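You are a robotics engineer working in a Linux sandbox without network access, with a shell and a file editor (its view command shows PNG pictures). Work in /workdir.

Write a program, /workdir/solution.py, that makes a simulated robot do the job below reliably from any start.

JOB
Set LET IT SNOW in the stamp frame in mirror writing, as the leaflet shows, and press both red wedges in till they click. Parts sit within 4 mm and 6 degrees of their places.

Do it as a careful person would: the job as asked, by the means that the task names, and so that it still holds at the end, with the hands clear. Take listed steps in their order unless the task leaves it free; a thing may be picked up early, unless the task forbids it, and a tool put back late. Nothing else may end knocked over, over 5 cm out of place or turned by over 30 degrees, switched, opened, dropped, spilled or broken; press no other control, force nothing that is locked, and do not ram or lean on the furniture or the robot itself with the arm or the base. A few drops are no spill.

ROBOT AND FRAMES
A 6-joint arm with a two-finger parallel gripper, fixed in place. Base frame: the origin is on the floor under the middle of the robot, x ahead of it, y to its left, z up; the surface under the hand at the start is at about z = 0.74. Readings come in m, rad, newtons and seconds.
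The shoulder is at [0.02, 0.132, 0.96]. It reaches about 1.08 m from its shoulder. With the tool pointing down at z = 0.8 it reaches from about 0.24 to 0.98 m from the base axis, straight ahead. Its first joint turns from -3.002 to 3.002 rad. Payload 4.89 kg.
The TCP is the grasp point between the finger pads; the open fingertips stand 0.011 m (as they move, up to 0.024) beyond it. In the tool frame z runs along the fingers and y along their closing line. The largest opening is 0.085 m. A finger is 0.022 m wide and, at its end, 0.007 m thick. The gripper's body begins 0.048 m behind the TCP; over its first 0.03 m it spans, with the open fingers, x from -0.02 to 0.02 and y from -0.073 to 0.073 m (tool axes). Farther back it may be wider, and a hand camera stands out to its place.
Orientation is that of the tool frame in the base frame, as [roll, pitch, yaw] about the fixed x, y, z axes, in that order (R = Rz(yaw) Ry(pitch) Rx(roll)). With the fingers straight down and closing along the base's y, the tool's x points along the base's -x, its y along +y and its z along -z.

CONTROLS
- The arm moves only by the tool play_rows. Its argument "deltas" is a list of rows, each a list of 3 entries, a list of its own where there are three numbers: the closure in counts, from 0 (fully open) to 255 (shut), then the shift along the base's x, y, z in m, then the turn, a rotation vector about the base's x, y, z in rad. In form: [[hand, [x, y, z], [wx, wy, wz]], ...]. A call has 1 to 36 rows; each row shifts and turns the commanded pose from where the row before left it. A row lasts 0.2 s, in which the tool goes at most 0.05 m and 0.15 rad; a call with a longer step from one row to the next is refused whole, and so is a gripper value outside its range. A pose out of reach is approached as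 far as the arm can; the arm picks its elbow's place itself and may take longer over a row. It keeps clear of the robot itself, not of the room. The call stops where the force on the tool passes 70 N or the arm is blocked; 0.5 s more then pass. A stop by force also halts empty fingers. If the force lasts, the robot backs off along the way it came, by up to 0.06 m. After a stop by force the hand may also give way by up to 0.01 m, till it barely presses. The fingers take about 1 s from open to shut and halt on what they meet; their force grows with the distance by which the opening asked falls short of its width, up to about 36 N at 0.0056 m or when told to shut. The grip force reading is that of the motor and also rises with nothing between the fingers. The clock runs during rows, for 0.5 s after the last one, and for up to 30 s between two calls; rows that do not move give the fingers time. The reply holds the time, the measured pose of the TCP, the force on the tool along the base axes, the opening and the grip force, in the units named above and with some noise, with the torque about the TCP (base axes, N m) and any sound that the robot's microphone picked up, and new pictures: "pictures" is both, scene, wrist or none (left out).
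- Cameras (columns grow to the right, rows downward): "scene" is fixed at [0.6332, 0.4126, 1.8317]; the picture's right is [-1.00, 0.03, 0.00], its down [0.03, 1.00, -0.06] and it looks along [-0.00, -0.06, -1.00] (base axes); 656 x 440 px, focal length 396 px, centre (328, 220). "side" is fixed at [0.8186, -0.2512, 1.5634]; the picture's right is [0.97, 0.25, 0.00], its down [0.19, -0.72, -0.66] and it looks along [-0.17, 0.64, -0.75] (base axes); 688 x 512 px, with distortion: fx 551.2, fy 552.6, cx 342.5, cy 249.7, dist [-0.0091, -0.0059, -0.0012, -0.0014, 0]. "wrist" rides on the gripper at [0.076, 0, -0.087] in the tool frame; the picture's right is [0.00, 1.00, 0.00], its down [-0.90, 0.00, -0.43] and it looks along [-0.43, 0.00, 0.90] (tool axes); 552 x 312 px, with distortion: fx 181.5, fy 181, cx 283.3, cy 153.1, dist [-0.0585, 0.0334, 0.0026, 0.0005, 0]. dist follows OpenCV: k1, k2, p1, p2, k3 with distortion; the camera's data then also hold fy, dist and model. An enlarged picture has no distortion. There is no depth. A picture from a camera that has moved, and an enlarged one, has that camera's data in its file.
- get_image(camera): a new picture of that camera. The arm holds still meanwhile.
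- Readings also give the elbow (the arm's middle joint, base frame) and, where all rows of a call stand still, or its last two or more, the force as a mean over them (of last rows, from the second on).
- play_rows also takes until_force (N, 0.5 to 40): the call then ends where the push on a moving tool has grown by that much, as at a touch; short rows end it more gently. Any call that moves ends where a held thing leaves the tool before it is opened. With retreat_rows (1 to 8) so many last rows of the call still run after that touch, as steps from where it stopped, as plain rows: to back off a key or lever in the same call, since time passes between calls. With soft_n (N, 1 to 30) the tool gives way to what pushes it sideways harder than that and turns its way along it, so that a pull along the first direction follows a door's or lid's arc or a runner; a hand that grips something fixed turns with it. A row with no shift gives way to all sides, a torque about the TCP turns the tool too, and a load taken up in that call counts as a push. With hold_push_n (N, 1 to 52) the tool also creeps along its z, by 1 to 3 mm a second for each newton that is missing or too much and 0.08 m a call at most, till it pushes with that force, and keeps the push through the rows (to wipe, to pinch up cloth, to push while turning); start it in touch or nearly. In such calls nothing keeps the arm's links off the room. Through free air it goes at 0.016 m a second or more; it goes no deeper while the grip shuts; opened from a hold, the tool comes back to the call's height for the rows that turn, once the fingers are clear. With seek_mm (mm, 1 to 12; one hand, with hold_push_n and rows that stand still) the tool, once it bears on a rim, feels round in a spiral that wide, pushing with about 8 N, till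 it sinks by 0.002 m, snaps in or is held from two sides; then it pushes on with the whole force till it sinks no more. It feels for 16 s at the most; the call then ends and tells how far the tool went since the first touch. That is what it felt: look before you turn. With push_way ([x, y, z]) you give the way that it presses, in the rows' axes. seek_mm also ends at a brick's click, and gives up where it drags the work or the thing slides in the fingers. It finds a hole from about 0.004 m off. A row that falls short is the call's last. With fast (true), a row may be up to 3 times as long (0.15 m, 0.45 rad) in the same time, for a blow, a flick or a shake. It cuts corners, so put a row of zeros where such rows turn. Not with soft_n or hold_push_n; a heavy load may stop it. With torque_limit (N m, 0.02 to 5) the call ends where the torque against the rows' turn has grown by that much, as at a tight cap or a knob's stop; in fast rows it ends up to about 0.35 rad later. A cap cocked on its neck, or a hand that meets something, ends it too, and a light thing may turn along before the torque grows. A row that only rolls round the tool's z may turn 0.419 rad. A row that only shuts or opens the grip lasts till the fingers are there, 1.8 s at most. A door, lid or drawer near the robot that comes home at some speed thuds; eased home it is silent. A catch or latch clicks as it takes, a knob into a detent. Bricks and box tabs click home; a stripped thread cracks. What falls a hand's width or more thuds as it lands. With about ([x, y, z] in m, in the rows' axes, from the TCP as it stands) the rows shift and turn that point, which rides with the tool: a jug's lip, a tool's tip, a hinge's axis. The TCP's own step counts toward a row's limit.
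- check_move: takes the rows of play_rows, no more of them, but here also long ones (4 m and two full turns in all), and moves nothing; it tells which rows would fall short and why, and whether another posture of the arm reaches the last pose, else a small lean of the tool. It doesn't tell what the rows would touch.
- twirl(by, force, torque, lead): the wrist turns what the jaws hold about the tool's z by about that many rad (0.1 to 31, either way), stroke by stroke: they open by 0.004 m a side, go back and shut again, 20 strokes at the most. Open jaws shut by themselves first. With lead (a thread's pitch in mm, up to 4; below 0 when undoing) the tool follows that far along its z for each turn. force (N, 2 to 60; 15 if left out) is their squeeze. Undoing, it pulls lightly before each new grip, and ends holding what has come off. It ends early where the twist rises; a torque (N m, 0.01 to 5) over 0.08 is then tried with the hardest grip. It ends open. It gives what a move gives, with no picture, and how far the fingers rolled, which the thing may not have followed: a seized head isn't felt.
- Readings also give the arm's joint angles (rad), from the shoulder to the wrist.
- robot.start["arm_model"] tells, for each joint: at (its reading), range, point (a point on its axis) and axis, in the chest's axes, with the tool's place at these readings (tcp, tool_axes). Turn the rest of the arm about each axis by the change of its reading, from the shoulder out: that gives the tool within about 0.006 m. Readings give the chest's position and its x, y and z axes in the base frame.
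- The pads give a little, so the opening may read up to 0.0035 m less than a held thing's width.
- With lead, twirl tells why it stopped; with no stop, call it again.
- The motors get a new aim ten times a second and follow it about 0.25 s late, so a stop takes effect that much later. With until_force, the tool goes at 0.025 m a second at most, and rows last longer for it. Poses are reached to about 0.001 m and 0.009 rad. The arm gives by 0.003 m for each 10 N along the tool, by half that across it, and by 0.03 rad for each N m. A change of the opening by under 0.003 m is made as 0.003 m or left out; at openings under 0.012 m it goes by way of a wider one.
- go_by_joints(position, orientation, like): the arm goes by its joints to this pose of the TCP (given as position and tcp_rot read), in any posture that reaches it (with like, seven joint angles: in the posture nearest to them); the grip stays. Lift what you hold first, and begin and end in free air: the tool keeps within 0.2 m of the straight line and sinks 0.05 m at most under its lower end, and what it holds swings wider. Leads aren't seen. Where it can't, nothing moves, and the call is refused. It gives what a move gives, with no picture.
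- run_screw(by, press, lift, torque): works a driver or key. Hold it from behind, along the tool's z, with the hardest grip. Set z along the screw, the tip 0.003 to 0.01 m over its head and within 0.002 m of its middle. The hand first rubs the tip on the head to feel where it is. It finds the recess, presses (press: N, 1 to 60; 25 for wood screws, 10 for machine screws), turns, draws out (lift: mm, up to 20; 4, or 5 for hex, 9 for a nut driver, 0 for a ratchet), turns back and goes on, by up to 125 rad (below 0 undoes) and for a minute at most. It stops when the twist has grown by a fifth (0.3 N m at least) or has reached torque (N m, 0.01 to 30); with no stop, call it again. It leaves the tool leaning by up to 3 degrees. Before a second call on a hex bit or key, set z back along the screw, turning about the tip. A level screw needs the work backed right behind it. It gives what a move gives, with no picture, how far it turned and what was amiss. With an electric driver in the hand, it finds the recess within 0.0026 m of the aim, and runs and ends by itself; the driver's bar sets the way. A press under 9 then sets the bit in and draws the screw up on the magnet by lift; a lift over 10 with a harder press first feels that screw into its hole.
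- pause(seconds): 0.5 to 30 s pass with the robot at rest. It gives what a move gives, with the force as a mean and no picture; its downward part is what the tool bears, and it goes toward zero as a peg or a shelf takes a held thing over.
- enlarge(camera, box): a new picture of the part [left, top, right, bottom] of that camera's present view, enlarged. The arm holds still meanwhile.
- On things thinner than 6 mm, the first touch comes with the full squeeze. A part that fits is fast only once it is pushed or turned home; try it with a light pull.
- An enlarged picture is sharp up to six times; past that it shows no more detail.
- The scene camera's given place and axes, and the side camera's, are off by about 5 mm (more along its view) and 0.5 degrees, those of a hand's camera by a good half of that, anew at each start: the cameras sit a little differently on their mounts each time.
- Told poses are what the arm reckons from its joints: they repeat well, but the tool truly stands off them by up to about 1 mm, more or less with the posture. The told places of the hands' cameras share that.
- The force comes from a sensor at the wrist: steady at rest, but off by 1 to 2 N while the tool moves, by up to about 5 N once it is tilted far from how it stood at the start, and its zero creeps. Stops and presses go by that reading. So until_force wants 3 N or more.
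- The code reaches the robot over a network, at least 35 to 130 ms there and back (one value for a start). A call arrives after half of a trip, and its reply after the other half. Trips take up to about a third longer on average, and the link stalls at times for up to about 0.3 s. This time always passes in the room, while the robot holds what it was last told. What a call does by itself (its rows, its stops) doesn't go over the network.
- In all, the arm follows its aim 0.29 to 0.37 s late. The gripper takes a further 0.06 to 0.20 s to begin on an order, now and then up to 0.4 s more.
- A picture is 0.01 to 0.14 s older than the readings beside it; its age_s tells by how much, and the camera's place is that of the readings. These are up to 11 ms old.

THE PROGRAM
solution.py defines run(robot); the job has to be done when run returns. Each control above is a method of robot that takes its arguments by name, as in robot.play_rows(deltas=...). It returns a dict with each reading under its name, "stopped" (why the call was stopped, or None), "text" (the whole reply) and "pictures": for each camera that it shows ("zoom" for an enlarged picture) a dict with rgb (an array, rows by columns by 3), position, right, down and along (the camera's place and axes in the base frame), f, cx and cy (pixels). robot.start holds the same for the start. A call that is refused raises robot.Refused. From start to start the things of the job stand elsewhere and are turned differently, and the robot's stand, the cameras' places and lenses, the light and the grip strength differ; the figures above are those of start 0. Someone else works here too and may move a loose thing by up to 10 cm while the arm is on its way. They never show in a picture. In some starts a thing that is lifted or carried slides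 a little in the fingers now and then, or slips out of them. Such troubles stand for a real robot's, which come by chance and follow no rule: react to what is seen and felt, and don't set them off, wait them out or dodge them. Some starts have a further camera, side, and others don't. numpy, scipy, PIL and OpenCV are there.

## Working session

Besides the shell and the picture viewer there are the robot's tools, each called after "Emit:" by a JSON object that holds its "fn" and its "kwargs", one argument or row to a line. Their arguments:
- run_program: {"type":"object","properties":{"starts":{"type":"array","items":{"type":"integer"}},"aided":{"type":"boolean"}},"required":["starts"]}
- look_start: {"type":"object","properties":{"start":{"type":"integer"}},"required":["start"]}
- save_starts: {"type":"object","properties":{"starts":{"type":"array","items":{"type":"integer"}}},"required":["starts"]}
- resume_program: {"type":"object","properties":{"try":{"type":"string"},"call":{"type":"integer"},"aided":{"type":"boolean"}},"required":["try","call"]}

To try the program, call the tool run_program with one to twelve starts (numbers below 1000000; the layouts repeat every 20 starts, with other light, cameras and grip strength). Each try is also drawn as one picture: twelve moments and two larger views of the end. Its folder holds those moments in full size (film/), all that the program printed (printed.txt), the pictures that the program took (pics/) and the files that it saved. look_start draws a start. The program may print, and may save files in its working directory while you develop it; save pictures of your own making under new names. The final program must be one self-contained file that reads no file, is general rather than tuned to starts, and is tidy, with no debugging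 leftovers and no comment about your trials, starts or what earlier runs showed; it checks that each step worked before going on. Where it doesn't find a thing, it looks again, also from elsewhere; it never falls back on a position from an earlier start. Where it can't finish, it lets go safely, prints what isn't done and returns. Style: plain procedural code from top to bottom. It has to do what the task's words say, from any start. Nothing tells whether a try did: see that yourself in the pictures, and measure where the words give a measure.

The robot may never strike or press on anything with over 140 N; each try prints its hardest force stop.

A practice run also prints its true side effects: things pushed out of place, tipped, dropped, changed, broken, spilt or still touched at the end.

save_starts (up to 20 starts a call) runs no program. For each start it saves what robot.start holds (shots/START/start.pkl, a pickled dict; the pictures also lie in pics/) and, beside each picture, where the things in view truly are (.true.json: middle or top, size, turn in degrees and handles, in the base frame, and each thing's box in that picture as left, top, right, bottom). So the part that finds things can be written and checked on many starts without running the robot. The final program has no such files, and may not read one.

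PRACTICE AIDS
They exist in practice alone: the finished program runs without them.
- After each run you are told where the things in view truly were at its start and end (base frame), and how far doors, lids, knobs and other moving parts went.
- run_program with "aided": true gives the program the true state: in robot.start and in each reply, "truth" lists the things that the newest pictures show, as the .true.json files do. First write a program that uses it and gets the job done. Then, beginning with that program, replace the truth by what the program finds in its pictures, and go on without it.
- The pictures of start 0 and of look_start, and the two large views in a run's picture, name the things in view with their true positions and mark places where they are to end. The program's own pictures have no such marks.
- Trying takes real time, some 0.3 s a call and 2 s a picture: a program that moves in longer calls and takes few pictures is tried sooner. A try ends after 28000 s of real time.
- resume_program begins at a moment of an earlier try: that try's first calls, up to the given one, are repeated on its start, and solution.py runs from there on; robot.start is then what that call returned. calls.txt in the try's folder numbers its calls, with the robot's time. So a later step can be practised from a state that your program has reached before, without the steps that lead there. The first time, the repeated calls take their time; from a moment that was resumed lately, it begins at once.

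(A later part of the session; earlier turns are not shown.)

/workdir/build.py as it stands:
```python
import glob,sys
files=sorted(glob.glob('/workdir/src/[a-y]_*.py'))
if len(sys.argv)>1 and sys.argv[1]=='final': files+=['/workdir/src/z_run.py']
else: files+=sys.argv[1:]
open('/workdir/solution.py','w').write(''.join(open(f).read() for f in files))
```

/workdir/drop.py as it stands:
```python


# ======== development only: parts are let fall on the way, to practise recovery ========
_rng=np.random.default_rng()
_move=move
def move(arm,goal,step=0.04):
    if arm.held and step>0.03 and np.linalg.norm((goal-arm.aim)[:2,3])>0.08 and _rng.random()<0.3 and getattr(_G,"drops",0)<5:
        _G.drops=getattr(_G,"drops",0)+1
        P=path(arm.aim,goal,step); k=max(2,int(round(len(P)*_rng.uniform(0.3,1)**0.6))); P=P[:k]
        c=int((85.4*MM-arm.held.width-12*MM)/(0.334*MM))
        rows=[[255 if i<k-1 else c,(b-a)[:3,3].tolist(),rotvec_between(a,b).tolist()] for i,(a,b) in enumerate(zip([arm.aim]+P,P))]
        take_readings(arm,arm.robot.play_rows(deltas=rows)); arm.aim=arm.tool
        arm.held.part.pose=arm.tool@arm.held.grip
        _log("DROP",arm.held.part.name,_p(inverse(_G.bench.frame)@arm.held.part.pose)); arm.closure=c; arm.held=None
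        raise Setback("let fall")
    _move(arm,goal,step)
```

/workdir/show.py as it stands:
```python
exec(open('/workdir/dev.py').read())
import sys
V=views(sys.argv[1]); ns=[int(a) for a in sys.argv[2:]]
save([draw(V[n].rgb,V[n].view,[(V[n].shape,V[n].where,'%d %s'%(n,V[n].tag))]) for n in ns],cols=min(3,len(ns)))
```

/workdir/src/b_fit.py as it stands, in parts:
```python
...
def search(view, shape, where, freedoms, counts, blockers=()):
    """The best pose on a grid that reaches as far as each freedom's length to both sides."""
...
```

View /workdir/runs/026_start57/film.png

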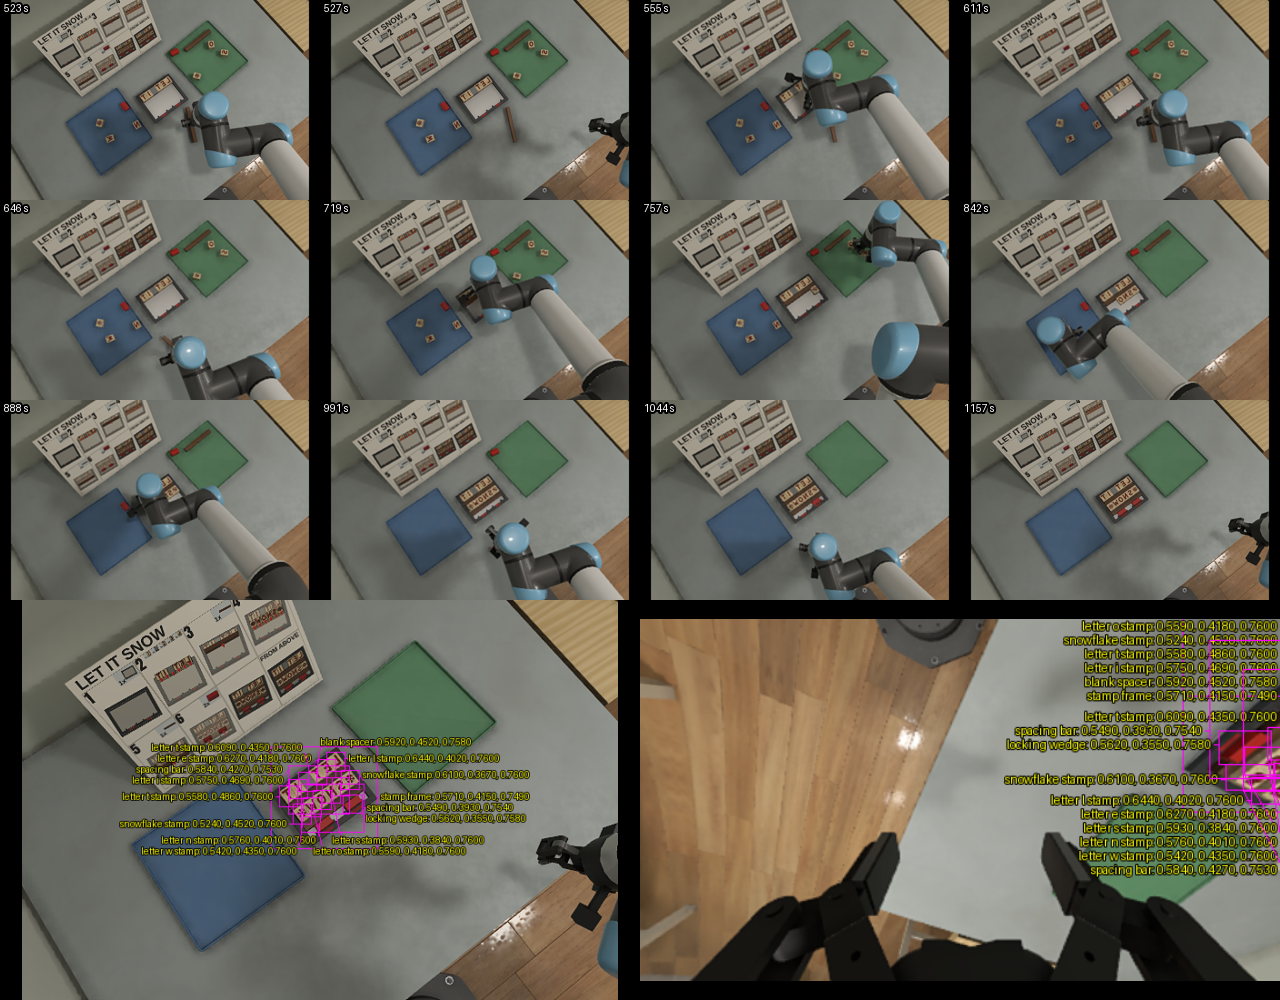

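```bash
cd /workdir && cat runs/024_*/trace.txt runs/026_*/trace.txt| grep -E "^ *[0-9.]+  seat " | awk '{split($5,a,"/"); print $3, a[2], $6}' | sort -k2 -n | head -20 | tr '\n' ';'; python3 build.py src/z_run.py dbg.py drop.py
```

```text
bar 0.16 False;bar 0.18 False;bar 0.23 False;bar 0.23 False;bar 0.30 False;bar 0.33 False;bar 0.38 False;bar 0.43 False;bar 0.45 False;bar 0.47 True;wedge 0.48 True;bar 0.56 True;I 0.59 True;wedge 0.66 True;bar 0.68 True;blank 0.70 True;wedge 0.74 True;bar 0.77 True;wedge 0.77 True;bar 0.79 True;
```

Emit:
{"fn": "run_program", "kwargs": {
  "starts": [42,43,45,46,47,48,49,50],
  "aided": true
}}

```text
start 42: the program ran to its end; ended at 1340 s after 841 calls; force stops 0; side effects: none; picture: runs/027_start42/film.png
truly, at the start (base frame, m): stamp frame middle [0.561, 0.477, 0.749], turned -64.0 degrees; letter l stamp middle [0.399, 0.67, 0.759], turned -42.0 degrees; letter e stamp middle [0.85, 0.293, 0.759], turned 131.0 degrees; letter t stamp middle [0.301, 0.714, 0.759], turned 95.0 degrees; blank spacer middle [0.733, 0.246, 0.757], turned -117.0 degrees; letter i stamp middle [0.777, 0.335, 0.759], turned -90.0 degrees; letter t stamp middle [0.349, 0.693, 0.759], turned 120.0 degrees; snowflake stamp middle [0.386, 0.739, 0.759], turned -132.0 degrees; letter s stamp middle [0.84, 0.217, 0.759], turned -89.0 degrees; letter n stamp middle [0.451, 0.653, 0.759], turned -133.0 degrees; letter o stamp middle [0.801, 0.383, 0.759], turned 23.0 degrees; letter w stamp middle [0.43, 0.704, 0.759], turned -118.0 degrees; snowflake stamp middle [0.721, 0.312, 0.759], turned -59.0 degrees; spacing bar middle [0.485, 0.795, 0.752], turned -42.0 degrees; spacing bar middle [0.874, 0.383, 0.752],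 turned -39.0 degrees; locking wedge middle [0.352, 0.775, 0.753], turned 49.0 degrees
truly, at the end (base frame, m): stamp frame middle [0.561, 0.477, 0.749], turned -64.0 degrees; letter l stamp middle [0.626, 0.44, 0.76], turned -64.0 degrees; letter e stamp middle [0.615, 0.461, 0.76], turned -64.0 degrees; letter t stamp middle [0.572, 0.55, 0.76], turned -64.0 degrees; blank spacer middle [0.594, 0.505, 0.758], turned -64.0 degrees; letter i stamp middle [0.584, 0.526, 0.76], turned -64.0 degrees; letter t stamp middle [0.605, 0.483, 0.76], turned -64.0 degrees; snowflake stamp middle [0.529, 0.529, 0.76], turned -64.0 degrees; letter s stamp middle [0.572, 0.441, 0.76], turned -64.0 degrees; letter n stamp middle [0.562, 0.462, 0.76], turned -64.0 degrees; letter o stamp middle [0.551, 0.484, 0.76], turned 116.0 degrees; letter w stamp middle [0.541, 0.505, 0.76], turned -64.0 degrees; snowflake stamp middle [0.583, 0.419, 0.76], turned -64.0 degrees; spacing bar middle [0.577, 0.484, 0.754], turned -64.0 degrees; spacing bar middle [0.534, 0.464, 0.754], turned 116.0 degrees; locking wedge middle [0.502, 0.488, 0.758], turned -64.0 degrees
Setback: let fall.
Setback: let fall.
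Setback: let fall.
Setback: let fall.
Setback: let fall.
Setback: what was taken for the I is the L.
Setback: the I slipped out of the fingers.
LET IT SNOW is set and both wedges have clicked.

start 43: the program ran to its end; ended at 1015 s after 716 calls; force stops 0; side effects: none; picture: runs/027_start43/film.png
truly, at the start (base frame, m): stamp frame middle [0.623, 0.393, 0.749], turned 133.0 degrees; letter l stamp middle [0.393, 0.494, 0.759], turned 46.0 degrees; letter e stamp middle [0.842, 0.148, 0.759], turned -34.0 degrees; letter t stamp middle [0.309, 0.581, 0.759], turned 45.0 degrees; blank spacer middle [0.697, 0.14, 0.757], turned 138.0 degrees; letter i stamp middle [0.806, 0.113, 0.759], turned -131.0 degrees; letter t stamp middle [0.29, 0.487, 0.759], turned 125.0 degrees; snowflake stamp middle [0.43, 0.464, 0.759], turned -131.0 degrees; letter s stamp middle [0.788, 0.045, 0.759], turned 96.0 degrees; letter n stamp middle [0.351, 0.424, 0.759], turned -130.0 degrees; letter o stamp middle [0.7, 0.215, 0.759], turned 89.0 degrees; letter w stamp middle [0.368, 0.537, 0.759], turned -128.0 degrees; snowflake stamp middle [0.771, 0.218, 0.759], turned 128.0 degrees; spacing bar middle [0.432, 0.586, 0.752], turned -49.0 degrees; spacing bar middle [0.843, 0.233, 0.752], turned -37.0 degrees; locking wedge middle [0.475, 0.482, 0.753], turned 76.0 degrees
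truly, at the end (base frame, m): stamp frame middle [0.623, 0.393, 0.749], turned 133.0 degrees; letter l stamp middle [0.551, 0.41, 0.76], turned 133.0 degrees; letter e stamp middle [0.567, 0.392, 0.76], turned 133.0 degrees; letter t stamp middle [0.633, 0.321, 0.76], turned 133.0 degrees; blank spacer middle [0.6, 0.357, 0.758], turned 133.0 degrees; letter i stamp middle [0.616, 0.339, 0.76], turned 133.0 degrees; letter t stamp middle [0.583, 0.375, 0.76], turned 133.0 degrees; snowflake stamp middle [0.669, 0.353, 0.76], turned -47.0 degrees; letter s stamp middle [0.603, 0.425, 0.76], turned 133.0 degrees; letter n stamp middle [0.619, 0.407, 0.76], turned 133.0 degrees; letter o stamp middle [0.635, 0.389, 0.76], turned 133.0 degrees; letter w stamp middle [0.651, 0.372, 0.76], turned 133.0 degrees; snowflake stamp middle [0.586, 0.442, 0.76], turned 133.0 degrees; spacing bar middle [0.645, 0.414, 0.754], turned 133.0 degrees; spacing bar middle [0.61, 0.381, 0.754], turned -47.0 degrees; locking wedge middle [0.635, 0.453, 0.758], turned -47.0 degrees
Setback: the fingers met something beside the L.
Setback: let fall.
Setback: let fall.
Setback: let fall.
Setback: let fall.
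Setback: let fall.
LET IT SNOW is set and both wedges have clicked.

start 45: the program ran to its end; ended at 1292 s after 964 calls; force stops 0; side effects: none; picture: runs/027_start45/film.png
truly, at the start (base frame, m): stamp frame middle [0.668, 0.375, 0.749], turned -46.0 degrees; letter l stamp middle [0.384, 0.469, 0.759], turned 41.0 degrees; letter e stamp middle [0.865, 0.151, 0.759], turned 114.0 degrees; letter t stamp middle [0.426, 0.549, 0.759], turned 51.0 degrees; blank spacer middle [0.798, 0.218, 0.757], turned 137.0 degrees; letter i stamp middle [0.787, 0.173, 0.759], turned 47.0 degrees; letter t stamp middle [0.381, 0.537, 0.759], turned -49.0 degrees; snowflake stamp middle [0.439, 0.425, 0.759], turned -73.0 degrees; letter s stamp middle [0.859, 0.071, 0.759], turned -49.0 degrees; letter n stamp middle [0.489, 0.47, 0.759], turned -70.0 degrees; letter o stamp middle [0.829, 0.041, 0.759], turned -116.0 degrees; letter w stamp middle [0.473, 0.568, 0.759], turned 69.0 degrees; snowflake stamp middle [0.765, 0.1, 0.759], turned -46.0 degrees; spacing bar middle [0.523, 0.607, 0.752], turned -45.0 degrees; spacing bar middle [0.937, 0.203, 0.752], turned -44.0 degrees; locking wedge middle [0.595, 0.524, 0.757], turned 45.0 degrees
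truly, at the end (base frame, m): stamp frame middle [0.668, 0.375, 0.749], turned -46.0 degrees; letter l stamp middle [0.74, 0.36, 0.76], turned -46.0 degrees; letter e stamp middle [0.724, 0.377, 0.76], turned -46.0 degrees; letter t stamp middle [0.707, 0.394, 0.76], turned -46.0 degrees; blank spacer middle [0.69, 0.412, 0.758], turned 134.0 degrees; letter i stamp middle [0.673, 0.429, 0.76], turned -46.0 degrees; letter t stamp middle [0.657, 0.446, 0.76], turned -46.0 degrees; snowflake stamp middle [0.706, 0.327, 0.76], turned -46.0 degrees; letter s stamp middle [0.689, 0.344, 0.76], turned -46.0 degrees; letter n stamp middle [0.673, 0.361, 0.76], turned 134.0 degrees; letter o stamp middle [0.656, 0.378, 0.76], turned 134.0 degrees; letter w stamp middle [0.639, 0.395, 0.76], turned -46.0 degrees; snowflake stamp middle [0.622, 0.413, 0.76], turned -46.0 degrees; spacing bar middle [0.68, 0.388, 0.754], turned 134.0 degrees; spacing bar middle [0.646, 0.354, 0.754], turned -46.0 degrees; locking wedge middle [0.608, 0.366, 0.758], turned -46.0 degrees
Setback: let fall.
Setback: the E slipped out of the fingers.
Setback: let fall.
Setback: let fall.
Setback: let fall.
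Setback: let fall.
Setback: the bar slipped out of the fingers.
LET IT SNOW is set and both wedges have clicked.

start 46: the program ran to its end; ended at 1085 s after 784 calls; force stops 0; side effects: none; picture: runs/027_start46/film.png
truly, at the start (base frame, m): stamp frame middle [0.638, 0.502, 0.749], turned -49.0 degrees; letter l stamp middle [0.523, 0.586, 0.754], turned 166.0 degrees; letter e stamp middle [0.843, 0.232, 0.759], turned 169.0 degrees; letter t stamp middle [0.375, 0.643, 0.759], turned 131.0 degrees; blank spacer middle [0.705, 0.251, 0.757], turned 58.0 degrees; letter i stamp middle [0.744, 0.318, 0.759], turned -54.0 degrees; letter t stamp middle [0.31, 0.678, 0.759], turned -48.0 degrees; snowflake stamp middle [0.445, 0.612, 0.759], turned -123.0 degrees; letter s stamp middle [0.784, 0.221, 0.759], turned -46.0 degrees; letter n stamp middle [0.368, 0.566, 0.759], turned -23.0 degrees; letter o stamp middle [0.736, 0.368, 0.759], turned -41.0 degrees; letter w stamp middle [0.371, 0.743, 0.759], turned 72.0 degrees; snowflake stamp middle [0.689, 0.338, 0.759], turned 161.0 degrees; spacing bar middle [0.453, 0.748, 0.752], turned -45.0 degrees; spacing bar middle [0.85, 0.351, 0.752], turned -45.0 degrees; locking wedge middle [0.55, 0.681, 0.753], turned 97.0 degrees
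truly, at the end (base frame, m): stamp frame middle [0.638, 0.502, 0.749], turned -49.0 degrees; letter l stamp middle [0.709, 0.483, 0.76], turned -49.0 degrees; letter e stamp middle [0.694, 0.501, 0.76], turned -49.0 degrees; letter t stamp middle [0.678, 0.519, 0.76], turned -49.0 degrees; blank spacer middle [0.663, 0.538, 0.758], turned -49.0 degrees; letter i stamp middle [0.647, 0.556, 0.76], turned -49.0 degrees; letter t stamp middle [0.63, 0.576, 0.76], turned -49.0 degrees; snowflake stamp middle [0.594, 0.544, 0.76], turned 131.0 degrees; letter s stamp middle [0.657, 0.47, 0.76], turned -49.0 degrees; letter n stamp middle [0.642, 0.488, 0.76], turned -49.0 degrees; letter o stamp middle [0.626, 0.506, 0.76], turned -49.0 degrees; letter w stamp middle [0.61, 0.525, 0.76], turned -49.0 degrees; snowflake stamp middle [0.673, 0.452, 0.76], turned 131.0 degrees; spacing bar middle [0.651, 0.514, 0.754], turned 131.0 degrees; spacing bar middle [0.615, 0.482, 0.753], turned -49.0 degrees; locking wedge middle [0.577, 0.498, 0.758], turned -49.0 degrees
Setback: let fall.
Setback: let fall.
Setback: the bar slipped out of the fingers.
Setback: the bar slipped out of the fingers.
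LET IT SNOW is set and both wedges have clicked.

start 47: the program ran to its end; ended at 1144 s after 783 calls; force stops 0; side effects: none; picture: runs/027_start47/film.png
truly, at the start (base frame, m): stamp frame middle [0.663, 0.349, 0.749], turned -45.0 degrees; letter l stamp middle [0.391, 0.466, 0.759], turned -7.0 degrees; letter e stamp middle [0.75, 0.17, 0.759], turned -178.0 degrees; letter t stamp middle [0.431, 0.549, 0.759], turned -73.0 degrees; blank spacer middle [0.815, 0.164, 0.757], turned 129.0 degrees; letter i stamp middle [0.903, 0.192, 0.759], turned 103.0 degrees; letter t stamp middle [0.37, 0.55, 0.759], turned 34.0 degrees; snowflake stamp middle [0.513, 0.492, 0.759], turned -143.0 degrees; letter s stamp middle [0.813, 0.08, 0.759], turned 137.0 degrees; letter n stamp middle [0.557, 0.469, 0.759], turned 98.0 degrees; letter o stamp middle [0.736, 0.257, 0.754], turned 140.0 degrees; letter w stamp middle [0.645, 0.498, 0.754], turned 80.0 degrees; snowflake stamp middle [0.855, 0.028, 0.759], turned 61.0 degrees; spacing bar middle [0.479, 0.616, 0.752], turned -39.0 degrees; spacing bar middle [0.931, 0.23, 0.752], turned 144.0 degrees; locking wedge middle [0.592, 0.557, 0.753], turned 35.0 degrees
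truly, at the end (base frame, m): stamp frame middle [0.612, 0.317, 0.749], turned -46.0 degrees; letter l stamp middle [0.685, 0.302, 0.76], turned -47.0 degrees; letter e stamp middle [0.668, 0.319, 0.76], turned -47.0 degrees; letter t stamp middle [0.652, 0.336, 0.76], turned -47.0 degrees; blank spacer middle [0.635, 0.354, 0.758], turned 133.0 degrees; letter i stamp middle [0.619, 0.371, 0.76], turned 133.0 degrees; letter t stamp middle [0.601, 0.39, 0.76], turned -47.0 degrees; snowflake stamp middle [0.65, 0.269, 0.76], turned -47.0 degrees; letter s stamp middle [0.634, 0.286, 0.76], turned 133.0 degrees; letter n stamp middle [0.617, 0.303, 0.76], turned -47.0 degrees; letter o stamp middle [0.601, 0.321, 0.76], turned 134.0 degrees; letter w stamp middle [0.584, 0.338, 0.76], turned -47.0 degrees; snowflake stamp middle [0.567, 0.357, 0.76], turned -47.0 degrees; spacing bar middle [0.625, 0.33, 0.754], turned -47.0 degrees; spacing bar middle [0.591, 0.296, 0.754], turned 134.0 degrees; locking wedge middle [0.552, 0.31, 0.758], turned -46.0 degrees
Setback: the frame was not seen clearly.
Setback: let fall.
Setback: let fall.
Setback: let fall.
Setback: let fall.
Setback: let fall.
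LET IT SNOW is set and both wedges have clicked.

start 48: the program ran to its end; ended at 1318 s after 841 calls; force stops 0; side effects: none; picture: runs/027_start48/film.png
truly, at the start (base frame, m): stamp frame middle [0.489, 0.409, 0.749], turned -25.0 degrees; letter l stamp middle [0.339, 0.613, 0.759], turned -41.0 degrees; letter e stamp middle [0.807, 0.207, 0.759], turned 49.0 degrees; letter t stamp middle [0.307, 0.704, 0.759], turned 95.0 degrees; blank spacer middle [0.72, 0.245, 0.757], turned 85.0 degrees; letter i stamp middle [0.805, 0.268, 0.759], turned -10.0 degrees; letter t stamp middle [0.248, 0.657, 0.759], turned -7.0 degrees; snowflake stamp middle [0.427, 0.601, 0.759], turned -43.0 degrees; letter s stamp middle [0.749, 0.174, 0.759], turned -42.0 degrees; letter n stamp middle [0.486, 0.652, 0.759], turned -6.0 degrees; letter o stamp middle [0.664, 0.311, 0.759], turned 78.0 degrees; letter w stamp middle [0.365, 0.655, 0.759], turned -158.0 degrees; snowflake stamp middle [0.653, 0.252, 0.759], turned -44.0 degrees; spacing bar middle [0.413, 0.715, 0.752], turned -47.0 degrees; spacing bar middle [0.807, 0.321, 0.752], turned -40.0 degrees; locking wedge middle [0.546, 0.61, 0.748], turned -133.0 degrees
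truly, at the end (base frame, m): stamp frame middle [0.489, 0.409, 0.749], turned -25.0 degrees; letter l stamp middle [0.562, 0.422, 0.76], turned -25.0 degrees; letter e stamp middle [0.54, 0.432, 0.76], turned -25.0 degrees; letter t stamp middle [0.452, 0.472, 0.76], turned -25.0 degrees; blank spacer middle [0.496, 0.452, 0.758], turned -25.0 degrees; letter i stamp middle [0.474, 0.462, 0.76], turned -25.0 degrees; letter t stamp middle [0.518, 0.442, 0.76], turned -25.0 degrees; snowflake stamp middle [0.542, 0.378, 0.76], turned -25.0 degrees; letter s stamp middle [0.52, 0.388, 0.76], turned -25.0 degrees; letter n stamp middle [0.498, 0.398, 0.76], turned -25.0 degrees; letter o stamp middle [0.477, 0.408, 0.76], turned -25.0 degrees; letter w stamp middle [0.455, 0.418, 0.76], turned -25.0 degrees; snowflake stamp middle [0.432, 0.429, 0.76], turned -25.0 degrees; spacing bar middle [0.496, 0.425, 0.754], turned 155.0 degrees; spacing bar middle [0.476, 0.382, 0.754], turned -25.0 degrees; locking wedge middle [0.436, 0.38, 0.758], turned -24.0 degrees
Setback: let fall.
Setback: let fall.
Setback: the arm did not get where it was sent (None).
Setback: the arm did not get where it was sent (None).
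Setback: let fall.
Setback: let fall.
Setback: let fall.
LET IT SNOW is set and both wedges have clicked.

start 49: the program ran to its end; ended at 1072 s after 756 calls; force stops 0; side effects: none; picture: runs/027_start49/film.png
truly, at the start (base frame, m): stamp frame middle [0.646, 0.357, 0.749], turned -46.0 degrees; letter l stamp middle [0.442, 0.446, 0.759], turned -25.0 degrees; letter e stamp middle [0.862, 0.04, 0.759], turned 72.0 degrees; letter t stamp middle [0.354, 0.551, 0.759], turned -168.0 degrees; blank spacer middle [0.851, 0.133, 0.757], turned 39.0 degrees; letter i stamp middle [0.776, 0.138, 0.759], turned -102.0 degrees; letter t stamp middle [0.396, 0.395, 0.759], turned 71.0 degrees; snowflake stamp middle [0.327, 0.497, 0.759], turned 56.0 degrees; letter s stamp middle [0.746, 0.034, 0.759], turned 130.0 degrees; letter n stamp middle [0.468, 0.398, 0.759], turned -154.0 degrees; letter o stamp middle [0.708, 0.226, 0.754], turned -30.0 degrees; letter w stamp middle [0.474, 0.511, 0.759], turned -128.0 degrees; snowflake stamp middle [0.691, 0.096, 0.759], turned 60.0 degrees; spacing bar middle [0.496, 0.566, 0.752], turned -58.0 degrees; spacing bar middle [0.89, 0.151, 0.752], turned -50.0 degrees; locking wedge middle [0.554, 0.492, 0.757], turned 46.0 degrees
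truly, at the end (base frame, m): stamp frame middle [0.646, 0.357, 0.749], turned -46.0 degrees; letter l stamp middle [0.719, 0.341, 0.76], turned -46.0 degrees; letter e stamp middle [0.702, 0.359, 0.76], turned -46.0 degrees; letter t stamp middle [0.636, 0.428, 0.76], turned -46.0 degrees; blank spacer middle [0.669, 0.393, 0.758], turned -46.0 degrees; letter i stamp middle [0.653, 0.411, 0.76], turned 134.0 degrees; letter t stamp middle [0.686, 0.376, 0.76], turned -46.0 degrees; snowflake stamp middle [0.601, 0.396, 0.76], turned -46.0 degrees; letter s stamp middle [0.668, 0.326, 0.76], turned 134.0 degrees; letter n stamp middle [0.651, 0.343, 0.76], turned 134.0 degrees; letter o stamp middle [0.634, 0.36, 0.76], turned -46.0 degrees; letter w stamp middle [0.618, 0.378, 0.76], turned -46.0 degrees; snowflake stamp middle [0.684, 0.308, 0.76], turned 134.0 degrees; spacing bar middle [0.659, 0.369, 0.754], turned 134.0 degrees; spacing bar middle [0.624, 0.336, 0.754], turned -46.0 degrees; locking wedge middle [0.636, 0.297, 0.758], turned -47.0 degrees
Setback: let fall.
Setback: let fall.
Setback: let fall.
Setback: the T slipped out of the fingers.
Setback: let fall.
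Setback: let fall.
LET IT SNOW is set and both wedges have clicked.

start 50: the program ran to its end; ended at 1226 s after 910 calls; force stops 0; side effects: none; picture: runs/027_start50/film.png
truly, at the start (base frame, m): stamp frame middle [0.654, 0.419, 0.749], turned -41.0 degrees; letter l stamp middle [0.464, 0.564, 0.759], turned 74.0 degrees; letter e stamp middle [0.908, 0.207, 0.759], turned -174.0 degrees; letter t stamp middle [0.4, 0.644, 0.759], turned 110.0 degrees; blank spacer middle [0.793, 0.296, 0.757], turned 38.0 degrees; letter i stamp middle [0.949, 0.281, 0.759], turned -120.0 degrees; letter t stamp middle [0.349, 0.617, 0.759], turned 84.0 degrees; snowflake stamp middle [0.589, 0.64, 0.759], turned 132.0 degrees; letter s stamp middle [0.86, 0.112, 0.759], turned -71.0 degrees; letter n stamp middle [0.472, 0.492, 0.759], turned -138.0 degrees; letter o stamp middle [0.723, 0.312, 0.754], turned -52.0 degrees; letter w stamp middle [0.409, 0.522, 0.759], turned 37.0 degrees; snowflake stamp middle [0.881, 0.253, 0.759], turned -15.0 degrees; spacing bar middle [0.505, 0.723, 0.752], turned 131.0 degrees; spacing bar middle [0.855, 0.289, 0.752], turned -129.0 degrees; locking wedge middle [0.44, 0.618, 0.753], turned -126.0 degrees
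truly, at the end (base frame, m): stamp frame middle [0.654, 0.419, 0.749], turned -41.0 degrees; letter l stamp middle [0.728, 0.411, 0.76], turned -41.0 degrees; letter e stamp middle [0.71, 0.427, 0.76], turned -41.0 degrees; letter t stamp middle [0.636, 0.491, 0.76], turned -41.0 degrees; blank spacer middle [0.674, 0.458, 0.758], turned -41.0 degrees; letter i stamp middle [0.655, 0.474, 0.76], turned 139.0 degrees; letter t stamp middle [0.692, 0.442, 0.76], turned -41.0 degrees; snowflake stamp middle [0.589, 0.64, 0.759], turned 132.0 degrees; letter s stamp middle [0.86, 0.112, 0.759], turned -71.0 degrees; letter n stamp middle [0.472, 0.492, 0.759], turned -138.0 degrees; letter o stamp middle [0.723, 0.312, 0.754], turned -52.0 degrees; letter w stamp middle [0.409, 0.522, 0.759], turned 37.0 degrees; snowflake stamp middle [0.881, 0.253, 0.759], turned -15.0 degrees; spacing bar middle [0.661, 0.428, 0.754], turned -41.0 degrees; spacing bar middle [0.855, 0.289, 0.752], turned -129.0 degrees; locking wedge middle [0.44, 0.618, 0.753], turned -126.0 degrees
Setback: let fall.
Setback: let fall.
Setback: let fall.
Setback: let fall.
Setback: the bar does not sit in its place.
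Setback: there is no room to grip the bar.
Setback: there is no room to grip the bar.
Setback: there is no room to grip the bar.
Setback: there is no room to grip the bar.
Setback: there is no room to grip the bar.
Setback: there is no room to grip the bar.
Setback: there is no room to grip the bar.
Setback: there is no room to grip the bar.
Setback: there is no room to grip the bar.
Setback: there is no room to grip the bar.
Setback: there is no room to grip the bar.
Setback: there is no room to grip the bar.
Setback: there is no room to grip the bar.
Setback: there is no room to grip the bar.
Setback: there is no room to grip the bar.
Not done: the bar is not in its place; the snowflake is not in its place; the S is not in its place; the N is not in its place; the O is not in its place; the W is not in its place; the snowflake is not in its place; the bar is not in its place; the wedge is not in its place; the wedge is not in its place; a wedge has not clicked; a wedge has not clicked.
```

```bash
cd /workdir/runs && n=$(grep -n "== fill bar" 027_start50/trace.txt | tail -1 | cut -d: -f1); sed -n "$n,+34p" 027_start50/trace.txt | cut -c1-200; for s in 42 45 46 49; do echo "--- $s"; grep -B4 "slipped" 027_start$s/trace.txt | cut -c1-170; done
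```

```text
 659.0 == fill bar [0.0 18.0 7.5 | 0.0 0.0 0.0]
 659.0  plan 0.5s grip [-0.0 0.0 27.6 | -180.0 0.0 -180.0] cost 1.8 w 18 room 3.6 wrist -1.4 seat
 665.2  inspect #193 bar 0.99 [505.8 723.4 753.7 | 0.0 0.0 131.1] moved [-0.5  0.6  0. ] vs spacing bar d=[0.8 0.4 1.7] yaw 0.1
 665.2  plan 0.4s grip [-0.0 0.0 27.6 | -180.0 0.0 -180.0] cost 1.8 w 18 room 3.6 wrist -1.4 seat
 671.5   feel False short [-0.2  0.   0.4] F [-0.1  0.1  0.1] tips [-312.1  130.3    9.3]
 673.2  picked w 17.9 [-0.2, 0.1, 0.2]
 680.2  frame #194 0.82 d [0.1 -0.6 0.0 | 0.0 0.0 0.1]
 680.2  load #195 0.95 d [-0.4 -0.4  2.2] [ 0.  -1.8  0. ] vs spacing bar d=[ 0.5 -1.1 -1.5] yaw -0.0
 685.0   feel False short [ 0.3 -0.2  0.8] F [-0.3 -0.3 -0.2] held [-0.1 1.2 7.2 | 0.0 -0.3 0.2]
 694.6   feel True short [ 0.2 -0.2 -0.5] F [-0.8 -0.2  0.5] tips [ -0.2 -17.7   8.5]
 697.9   feel False short [-0.3  2.5 -0.5] F [-0.1 -5.4  3.7] tips [0.2 3.5 9. ]
 702.5  seat bar #196 0.39/0.20 False bar [-0.4 -0.4 0.0 | 0.0 0.0 -0.7] vs spacing bar d=[4.6 4.4 0.9] yaw -0.8
 705.2  frame #197 0.83 d [-0.1 0.0 0.0 | 0.0 0.0 0.1]
 705.2  seat bar #204 0.34/0.17 False bar [-0.0 -0.0 0.0 | 0.0 0.0 0.4] vs spacing bar d=[5.1 4.5 0.9] yaw 0.3
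 709.3  frame #205 0.84 d [-0.5 -0.3 0.0 | 0.0 0.0 -0.1]
 709.3  seat bar #206 0.31/0.22 False bar [-0.4 -0.1 0.0 | 0.0 0.0 0.0] vs spacing bar d=[4.2 4.8 0.9] yaw -0.1
 715.2  frame #207 0.80 d [0.6 0.6 0.0 | 0.0 0.0 -0.0]
 715.2  seat bar #208 0.41/0.19 False bar [0.4 -0.2 0.0 | 0.0 0.0 -0.4] vs spacing bar d=[5.6 4.3 0.9] yaw -0.5
 715.2 review L#198:1.00 E#199:1.00 T#200:1.00 bl#201:1.00 I#202:0.99 T#203:0.94 AMISS ['bar']
 715.2 !! fill Setback the bar does not sit in its place #208
 723.8 sight [654.0 419.6 747.4 | 0.0 0.0 -41.1] [105.8 108.9 106.3] vs stamp frame d=[-0.   0.6 -1.6] yaw -0.1
 723.8  frame #219 0.81 d [0.1 -0.1 0.0 | 0.0 0.0 -0.0]
 727.0 survey sno:0.99 W:0.99 N:0.99 sno:0.98 O:0.97 S:0.95 bar:0.96 wed:0.99 wed:0.80 trays 2 leaflet 1 stage [517.1 249.4 741.4]
 737.8  frame #229 0.83 d [0.4 -0.1 0.0 | 0.0 0.0 -0.0]
 737.8  seat bar #236 0.26/0.13 False bar [-0.1 -0.1 0.0 | 0.0 0.0 -0.1] vs spacing bar d=[5.  4.7 0.9] yaw -0.2
 741.9  frame #237 0.82 d [-0.1 -0.2 0.0 | 0.0 0.0 -0.1]
 741.9  seat bar #238 0.29/0.16 False bar [-0.4 0.5 0.0 | 0.0 0.0 -0.2] vs spacing bar d=[5.  5.3 0.9] yaw -0.5
 747.8  frame #239 0.80 d [0.1 0.4 0.0 | 0.0 0.0 0.1]
 747.8  seat bar #240 0.28/0.13 False bar [0.5 -0.1 0.0 | 0.0 0.0 -0.3] vs spacing bar d=[5.6 4.5 0.9] yaw -0.4
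 747.8 review L#230:1.00 E#231:1.00 T#232:1.00 bl#233:1.00 I#234:0.99 T#235:0.94 AMISS ['bar']
 751.8 survey sno:0.99 W:0.99 N:0.99 sno:0.98 O:0.97 S:0.93 bar:0.96 bar:0.86 wed:0.99 wed:0.77 trays 2 leaflet 1 stage [517.4 249.3 741.4]
 751.8  NO PLAN [661.9 427.6 754.9 | 0.0 0.0 138.6]
 767.8  inspect #250 bar 0.86 [661.8 427.5 754.9 | 0.0 0.0 138.8] moved [-0.1 -0.1  0. ] vs spacing bar d=[ 0.8 -0.5  0.9] yaw -0.2
 767.8  NO PLAN [661.8 427.5 754.9 | 0.0 0.0 138.8]
 767.8 !! take Setback there is no room to grip the bar #250
--- 42
 649.1  inspect #232 I 0.00 [433.9 435.6 751.7 | -174.5 -88.8 -57.3] moved [-0.5  1.8 -0.4] vs letter i stamp d=[-0.1  0.6 -0.3] yaw -12.3
 649.1  plan 0.1s grip [0.6 0.0 24.6 | -180.0 55.0 -180.0] cost 5.1 w 30 room 6.5 wrist -1.6 STAGE
 665.5   feel False short [ 0.4 -0.1  0.7] F [-2.6  0.  -1.5] tips [ -19.1 -132.3    5.4]
 667.3  picked w 30.0 [-0.7, 2.0, -1.2]
 674.5 !! play Setback the I slipped out of the fingers #232
--- 45
 258.5  inspect #92 E 0.92 [489.1 263.6 752.5 | 0.0 0.0 119.6] moved [ 0.5 -0.2  0. ] vs letter e stamp d=[ 0.1 -0.4 -1.5] yaw -0.4
 258.5  plan 0.1s grip [-0.0 -0.0 25.2 | 180.0 0.0 180.0] cost 0.7 w 30 room 14.6 wrist -1.8 seat
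 269.3   feel False short [1.  0.2 0.2] F [-0.8  0.1  0.4] tips [ -46.3 -205.     7.3]
 271.1  picked w 29.9 [-0.3, 0.6, 0.8]
 277.6 !! play Setback the E slipped out of the fingers #92
--
1088.5  inspect #392 bar 0.95 [937.3 202.0 752.3 | 0.0 0.0 135.8] moved [-0.3 -0.8  0. ] vs spacing bar d=[ 0.3 -1.   0.3] yaw -0.2
1088.5  plan 0.3s grip [0.0 -0.0 27.6 | 180.0 0.0 0.0] cost 1.8 w 18 room 10.8 wrist 0.9 seat
1095.8   feel False short [ 0.2 -0.3  0.3] F [-1.1  0.1  0. ] tips [311.1  74.2   9.4]
1097.6  picked w 17.9 [-0.1, 0.7, 0.7]
1100.9 !! play Setback the bar slipped out of the fingers #392
--- 46
 781.4  inspect #224 bar 0.89 [487.5 443.9 747.3 | 0.0 0.0 -149.1] moved [ 3.  -5.4 -4.1] vs spacing bar d=[-1.5  0.9  0.3] yaw -0.1
 781.4  plan 0.3s grip [-0.0 0.0 27.6 | 180.0 0.0 0.0] cost 1.8 w 18 room 10.8 wrist 0.0 seat
 789.1   feel False short [-0.5  0.1 -0.6] F [ 0.1  0.1 -0.2] tips [ -51.5 -151.8    5.5]
 790.9  picked w 17.2 [-0.2, 0.0, 2.6]
 792.0 !! play Setback the bar slipped out of the fingers #224
--
 833.4  inspect #273 bar 0.87 [480.0 457.6 747.3 | 0.0 0.0 32.3] moved [0.1 0.4 0. ] vs spacing bar d=[-1.   0.6  0.3] yaw 0.3
 833.4  plan 0.3s grip [-0.0 0.0 27.6 | -180.0 0.0 -180.0] cost 1.8 w 18 room 10.8 wrist 0.0 seat
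 841.2   feel False short [ 0.1 -0.6 -0. ] F [ 0.4 -0.6 -0.3] tips [ -68.  -147.7    4.9]
 843.0  picked w 17.2 [-0.7, -0.2, 2.6]
 844.1 !! play Setback the bar slipped out of the fingers #273
--- 49
 341.4  inspect #126 T 0.95 [523.8 212.6 751.8 | 0.0 0.0 -90.1] moved [ 0.2 -0.8  0. ] vs letter t stamp d=[-0.2  0.6 -2.2] yaw -0.1
 341.4  plan 0.1s grip [0.0 0.0 25.2 | 180.0 0.0 180.0] cost 0.7 w 30 room 14.6 wrist 1.7 seat
 348.7   feel False short [-0.1  0.2 -0.4] F [-1.  -1.1  0.3] tips [  20.5 -188.5    8. ]
 350.4  picked w 29.9 [-1.4, -0.2, 0.5]
 352.7 !! play Setback the T slipped out of the fingers #126
```

```bash
cd /workdir/runs && grep -B5 "did not get where" 027_start48/trace.txt | cut -c1-200; grep -B5 "was taken for" 027_start42/trace.txt | cut -c1-200;  grep -B5 -A4 "fingers met" 027_start43/trace.txt | cut -c1-200; head -12 027_start47/trace.txt | cut -c1-200
```

```text
 421.2  inspect #115 stamp 0.00 [489.1 511.8 751.2 | 157.1 -89.2 73.9] moved [-0.3  0.2 -0.4] vs letter t stamp d=[-0.9 -1.2 -0.8] yaw -43.1
 421.2  plan 0.2s grip [-0.8 -0.0 24.3 | 180.0 35.0 0.0] cost 7.6 w 30 room 3.8 wrist -0.2 STAGE
 435.4   feel False short [ 0.1  1.6 -0.9] F [-1.  -1.2 -1.6] tips [-41.9  91.4   7. ]
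 437.2  picked w 30.0 [-1.4, -0.6, -1.7]
 438.7   play False {} None [0.5004, 0.5249, 0.796]
 438.7 !! move Setback the arm did not get where it was sent (None) #115
 440.4   play False {} None [0.4987, 0.5234, 0.83]
 440.4 !! move Setback the arm did not get where it was sent (None) #115
 585.0 review L#196:0.99 E#197:0.99 T#198:0.98 bl#199:0.86  []
 585.0 == fill I [-34.8 42.0 12.5 | 0.0 0.0 0.0]
 585.0  plan 0.1s grip [0.6 0.0 24.6 | 180.0 -55.0 -0.0] cost 5.1 w 30 room 7.2 wrist -1.6 STAGE
 600.0  STRAY6 3.0s stamp L 0.69 [434.0 435.6 751.7 | -177.2 -88.4 -54.3] vs letter i stamp d=[-0.   0.6 -0.3] yaw -9.3
 600.0  inspect #203 L 0.00 [434.0 435.6 751.7 | -177.2 -88.4 -54.3] moved [-0.6  1.6 -0.5] vs letter i stamp d=[-0.   0.6 -0.3] yaw -9.3
 600.0 !! take Setback what was taken for the I is the L #203
  49.3 == fill L [61.2 42.0 12.5 | 0.0 0.0 0.0]
  49.3  plan 0.1s grip [0.0 0.0 25.7 | 180.0 0.0 90.0] cost 0.7 w 24 room 14.4 wrist 1.5 seat
  62.9  inspect #27 L 0.97 [392.6 494.2 758.3 | 0.0 0.0 45.5] moved [-0.3 -0.1  0. ] vs letter l stamp d=[-0.4  0.2 -0.7] yaw -0.5
  62.9  plan 0.1s grip [-0.0 0.0 25.7 | -180.0 0.0 90.0] cost 0.7 w 24 room 14.4 wrist 1.5 seat
  69.6   feel True short [  0.3  -0.6 -10. ] F [ 0.5 -0.1  0.5] tips [230.3 102.8  22.9]
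  69.6 !! pick Setback the fingers met something beside the L #27
  82.0 sight [623.6 393.6 747.0 | 0.0 0.0 132.7] [118.6 122.8 120.6] vs stamp frame d=[ 0.6  0.6 -2. ] yaw -0.3
  82.0  frame #38 0.94 d [-0.1 -0.3 0.0 | 0.0 0.0 -0.0]
  86.3 survey W:0.99 sno:0.99 T:0.99 N:0.99 E:0.98 O:0.98 I:0.98 L:0.97 T:0.97 S:0.94 sno:0.92 bla:0.89 bar:0.97 bar:0.92 wed:0.97 wed:0.96 trays 2 leaflet 1 stage [476.2 290.6 741. ]
  86.3 review  []
  11.7 sight [664.2 350.0 746.0 | 0.0 0.0 -44.8] [110.3 117.7 119.4] vs stamp frame d=[ 1.2  1.  -3. ] yaw 0.2
  19.0   feel True short [  0.4   0.1 -22.1] F [-0.3  0.   0.3] tips [-0.4 -0.2 12.1]
  20.5 floor 758.3478630481028
  41.3 !! calibrate Setback the frame was not seen clearly #16
  49.8 sight [614.0 318.6 746.0 | 0.0 0.0 -46.3] [111.7 119.3 121.1] vs stamp frame d=[ 2.   1.6 -3. ] yaw 0.7
  59.3   feel True short [ -0.    0.1 -10.1] F [-0.1  0.1  0.6] tips [-0.  -0.2  0.1]
  60.8 floor 746.3431661944148
  82.4 calib n 6 median 0.13 max 0.81 [-1.  -2.   1.8  3.6  0.8  1.7 -1.5 -1.7 -2. ]
  82.4 calibrated [612.5 316.8 746.3 | 0.0 0.0 -46.4] [76.3 -0.8 -83.7 | -25.2 0.1 90.0] vs stamp frame d=[ 0.5 -0.2 -2.7] yaw 0.6
  82.4  frame #33 0.87 d [-0.2 0.1 0.0 | 0.0 0.0 -0.0]
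  87.2 survey T:0.99 T:0.99 N:0.99 S:0.98 sno:0.98 L:0.97 sno:0.96 I:0.90 E:0.90 O:0.89 W:0.87 bla:0.93 bar:0.95 bar:0.94 wed:0.95 wed:0.89 trays 2 leaflet 1 stage [512.2 190.3 740.3]
  87.2 review  []
```

```bash
cd /workdir/runs && for f in 022_*/trace.txt 024_*/trace.txt 027_*/trace.txt; do grep -B1 -E "^ *[0-9.]+ +seat bar" $f | grep -A1 feel | grep -v '^--' | paste - - | awk -v f=${f%/*} '{gsub(/\[/,"[ ");print f,$0}' | sed -E 's/ +/ /g; s/short \[[^]]*\]//; s/\| 0.0 0.0//; s/vs spacing bar//' | cut -c1-170; done | awk '{$2="";print}' | column -t | cut -c1-200; cd .. && python3 show.py 027_start50 196 204 206
```

```text
bash: column: command not found
```

View /workdir/pics/a.png

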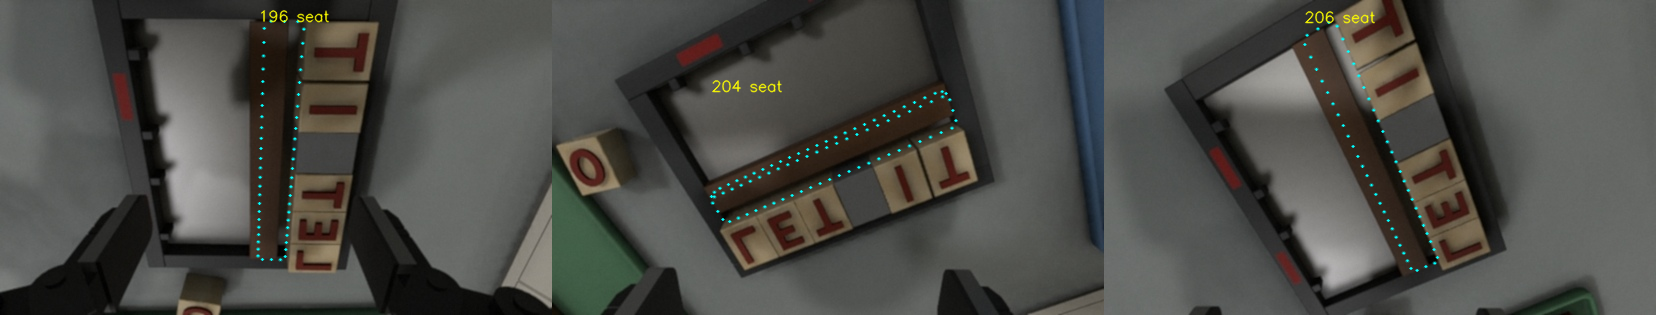

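```bash
cd /workdir/runs && python3 - <<'E'
import glob,re
for f in sorted(glob.glob('02[2467]_*/trace.txt')):
    L=open(f).read().split('\n'); out=[]
    for i,l in enumerate(L):
        if re.match(r'\s*[\d.]+\s+seat bar',l) and 'feel' in L[i-1]:
            m=re.search(r'feel (\w+).*F \[(.*?)\] tips \[(.*?)\]',L[i-1]); F=[float(x) for x in m[2].split()]; t=[float(x) for x in m[3].split()]
            out.append('%s y%.1f z%.1f F%.1f,%.1f %s'%(m[1][0],t[1],t[2],F[1],F[2],l.split()[4]))
    print(f[:11],' | '.join(out))
E
```

```text
022_start23 T y3.3 z8.9 F-2.4,0.7 0.74 | F y-43.9 z13.1 F-4.6,-0.1 0.82
022_start25 T y1.3 z8.9 F0.7,2.5 0.64 | T y-44.0 z13.3 F-1.0,1.3 0.82
022_start26 T y2.8 z8.9 F-0.8,1.0 0.76 | T y-44.0 z12.9 F-1.8,0.6 0.82
022_start27 T y3.3 z9.0 F-2.1,0.8 0.95 | F y-43.5 z12.9 F-5.2,1.7 0.90
022_start28 T y-1.2 z8.4 F-1.3,0.4 0.90 | T y-44.4 z13.0 F-2.6,-0.3 0.82
022_start29 T y3.3 z9.1 F-0.6,3.1 0.93 | F y-43.5 z13.3 F-4.4,1.8 0.97
022_start30 T y3.5 z9.0 F-1.7,0.7 0.91 | T y-44.1 z13.4 F-2.0,0.7 0.90
022_start31 T y3.4 z9.1 F-1.0,3.5 0.75 | T y-44.0 z13.3 F-0.8,0.6 0.92
022_start32 T y2.4 z8.8 F-2.5,0.0 0.74 | F y-44.0 z13.3 F-4.9,-0.7 0.76
022_start33 T y3.1 z8.8 F-1.4,0.3 0.84 | T y-43.7 z13.3 F-0.4,0.4 0.86
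022_start34 T y3.2 z8.8 F-1.8,0.5 0.73 | F y-43.3 z13.4 F-2.9,0.8 0.84
022_start35 T y3.1 z8.9 F-2.6,1.2 0.73 | F y-43.9 z12.6 F-5.5,-0.3 0.74
024_start40 T y3.1 z8.8 F-2.1,1.1 0.76/0.56 | F y-43.9 z13.0 F-5.0,0.4 0.57/0.47
024_start41 T y3.2 z9.0 F-2.4,3.9 0.83/0.83 | F y-44.2 z13.1 F-6.7,1.4 0.93/0.93
024_start44 F y3.3 z8.8 F-6.8,2.4 0.41/0.38 | T y-44.4 z13.1 F-2.0,0.7 0.79/0.79
024_start57 F y5.3 z12.2 F-0.8,2.7 0.30/0.30
024_start58 T y2.9 z9.2 F-2.0,-0.2 0.75/0.68 | F y-44.5 z12.5 F-5.5,-0.6 0.81/0.77
024_start59 T y-1.7 z8.1 F-1.5,0.2 0.88/0.88 | F y-44.2 z13.3 F-5.3,3.1 0.84/0.84
026_start57 T y2.7 z8.8 F-0.8,2.4 0.83/0.83 | T y-44.1 z13.4 F0.3,0.3 0.83/0.83
027_start42 T y3.2 z8.8 F-1.6,1.5 0.76/0.76 | T y-43.9 z13.5 F-1.5,0.0 0.78/0.78
027_start43 T y2.8 z9.0 F-1.8,0.1 0.66/0.61 | F y-43.7 z13.6 F-5.2,2.2 0.76/0.76
027_start45 T y3.5 z8.7 F-0.5,1.1 0.91/0.91 | F y-43.7 z12.6 F-5.9,1.8 0.98/0.98
027_start46 T y3.5 z9.0 F-2.1,3.2 0.89/0.89 | F y-43.1 z12.8 F-4.1,2.0 0.94/0.94
027_start47 T y3.3 z9.0 F-2.3,-0.2 0.86/0.86 | F y-44.2 z12.4 F-3.9,0.5 0.92/0.92
027_start48 T y3.2 z9.3 F-2.0,0.3 0.84/0.78 | F y-43.9 z13.5 F-5.4,3.7 0.86/0.80
027_start49 T y3.0 z9.0 F-2.3,0.6 0.88/0.88 | T y-44.6 z13.2 F-1.9,0.6 0.89/0.89
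027_start50 F y3.5 z9.0 F-5.4,3.7 0.39/0.20
```

```bash
cd /workdir/runs && grep -A22 "421.2  inspect" 027_start48/trace.txt | cut -c1-200 | tail -17; awk '$2>434 && $2<446' 027_start48/calls.txt | cut -c1-200; grep -E "STRAY.*bar bar" 027_start4[56]/trace.txt 026*/trace.txt | cut -c1-200; grep -A12 "bar slipped" 027_start46/trace.txt | grep -E "plan|picked|load" | cut -c1-160
```

```text
 440.4   play False {} None [0.4987, 0.5234, 0.83]
 440.4 !! move Setback the arm did not get where it was sent (None) #115
 444.0  load #116 0.90 d [ 1.   0.2 -0.9] [-0. -0.  0.] vs letter t stamp d=[-1.4  0.   0.5] yaw 60.3
 448.7   feel True short [-0.6 -0.4 -9.3] F [ 0.1 -1.6 -2.2] held [0.5 -161.7 7.3 | -17.4 -90.0 -108.5]
 463.0 sight [488.5 409.1 745.6 | 0.0 0.0 -24.4] [110.4 111.3 102.4] vs stamp frame d=[-0.5  0.1 -3.4] yaw 0.6
 463.0  frame #127 0.89 d [0.1 -0.1 0.0 | 0.0 0.0 0.0]
 465.9 survey sno:0.99 W:0.99 O:0.98 S:0.96 sno:0.90 N:0.81 sta:0.77 bar:0.92 bar:0.90 wed:0.96 wed:0.71 trays 1 leaflet 1 stage [338.7 348.8 739.6]
 488.5  frame #137 0.90 d [0.1 -0.0 0.0 | 0.0 0.0 -0.1]
 488.5 review L#138:0.96 E#139:0.78 T#140:0.81 bl#141:0.48 I#142:0.46  []
 488.5 == fill T [-60.0 42.0 12.5 | 0.0 0.0 0.0]
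 488.5  plan 0.2s grip [-0.8 -0.0 24.3 | 180.0 -35.0 180.0] cost 7.6 w 30 room 4.4 wrist -0.2 STAGE
 504.1  STRAY4 2.9s stamp stamp 0.67 [422.5 262.0 750.8 | 174.1 -89.0 35.7] vs letter t stamp d=[-1.5 -1.  -1.2] yaw 15.7
 504.1  inspect #146 stamp 0.00 [422.5 262.0 750.8 | 174.1 -89.0 35.7] moved [ 1.2 -0.4 -0.8] vs letter t stamp d=[-1.5 -1.  -1.2] yaw 15.7
 504.1  plan 0.1s grip [-0.8 0.0 24.3 | 180.0 35.0 0.0] cost 7.6 w 30 room 3.4 wrist -0.2 STAGE
 518.3   feel False short [-0.1  0.4  0.9] F [-0.7 -1.6 -2.8] tips [   0.5 -161.8    5.1]
 520.1  picked w 30.0 [-1.5, -1.2, -2.4]
 525.6  load #147 0.97 d [ 1.3  0.2 -0.7] [-0.  -0.8 -0. ] vs letter t stamp d=[-0.7  0.5 -1.5] yaw 0.1
268 435.4 s play_rows
269 437.2 s play_rows
270 438.7 s play_rows
271 440.4 s play_rows
272 441.8 s play_rows
273 444.0 s play_rows
274 444.1 s enlarge
027_start45/trace.txt: 654.7  STRAY4 3.0s bar bar 0.88 [582.0 491.8 761.6 | -90.1 6.1 129.5] vs spacing bar d=[-0.  -0.2  0.6] yaw -0.5
027_start46/trace.txt: 673.2  STRAY2 3.2s bar bar 0.86 [630.7 448.5 763.0 | 89.9 6.3 121.5] vs spacing bar d=[-1.3  0.5 -0. ] yaw 0.5
027_start46/trace.txt: 745.5  STRAY3 3.1s bar bar 0.91 [541.4 339.1 748.1 | 90.1 -0.0 -150.1] vs spacing bar d=[-0.6  1.1 -0.9] yaw -0.1
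026_start57/trace.txt: 603.0  STRAY1 3.2s bar bar 0.88 [480.2 281.0 749.4 | -91.2 -0.2 -159.7] vs spacing bar d=[-0.8  1.   0.4] yaw 0.3
026_start57/trace.txt: 649.9  STRAY2 3.0s bar bar 0.86 [376.3 324.6 748.8 | -90.6 -0.0 58.6] vs spacing bar d=[-0.7  0.6 -0.2] yaw 0.6
 828.6  plan 0.3s grip [0.0 0.0 27.6 | 180.0 0.0 180.0] cost 1.8 w 18 room 10.8 wrist 0.0 seat
 833.4  plan 0.3s grip [-0.0 0.0 27.6 | -180.0 0.0 -180.0] cost 1.8 w 18 room 10.8 wrist 0.0 seat
 843.0  picked w 17.2 [-0.7, -0.2, 2.6]
 877.9  plan 0.3s grip [0.0 -0.0 27.6 | -180.0 0.0 -180.0] cost 1.8 w 18 room 10.8 wrist 0.1 seat
 881.8  plan 0.3s grip [-0.0 0.0 27.6 | 180.0 0.0 180.0] cost 1.8 w 18 room 10.8 wrist 0.1 seat
 891.3  picked w 18.0 [0.4, -0.7, 0.1]
```

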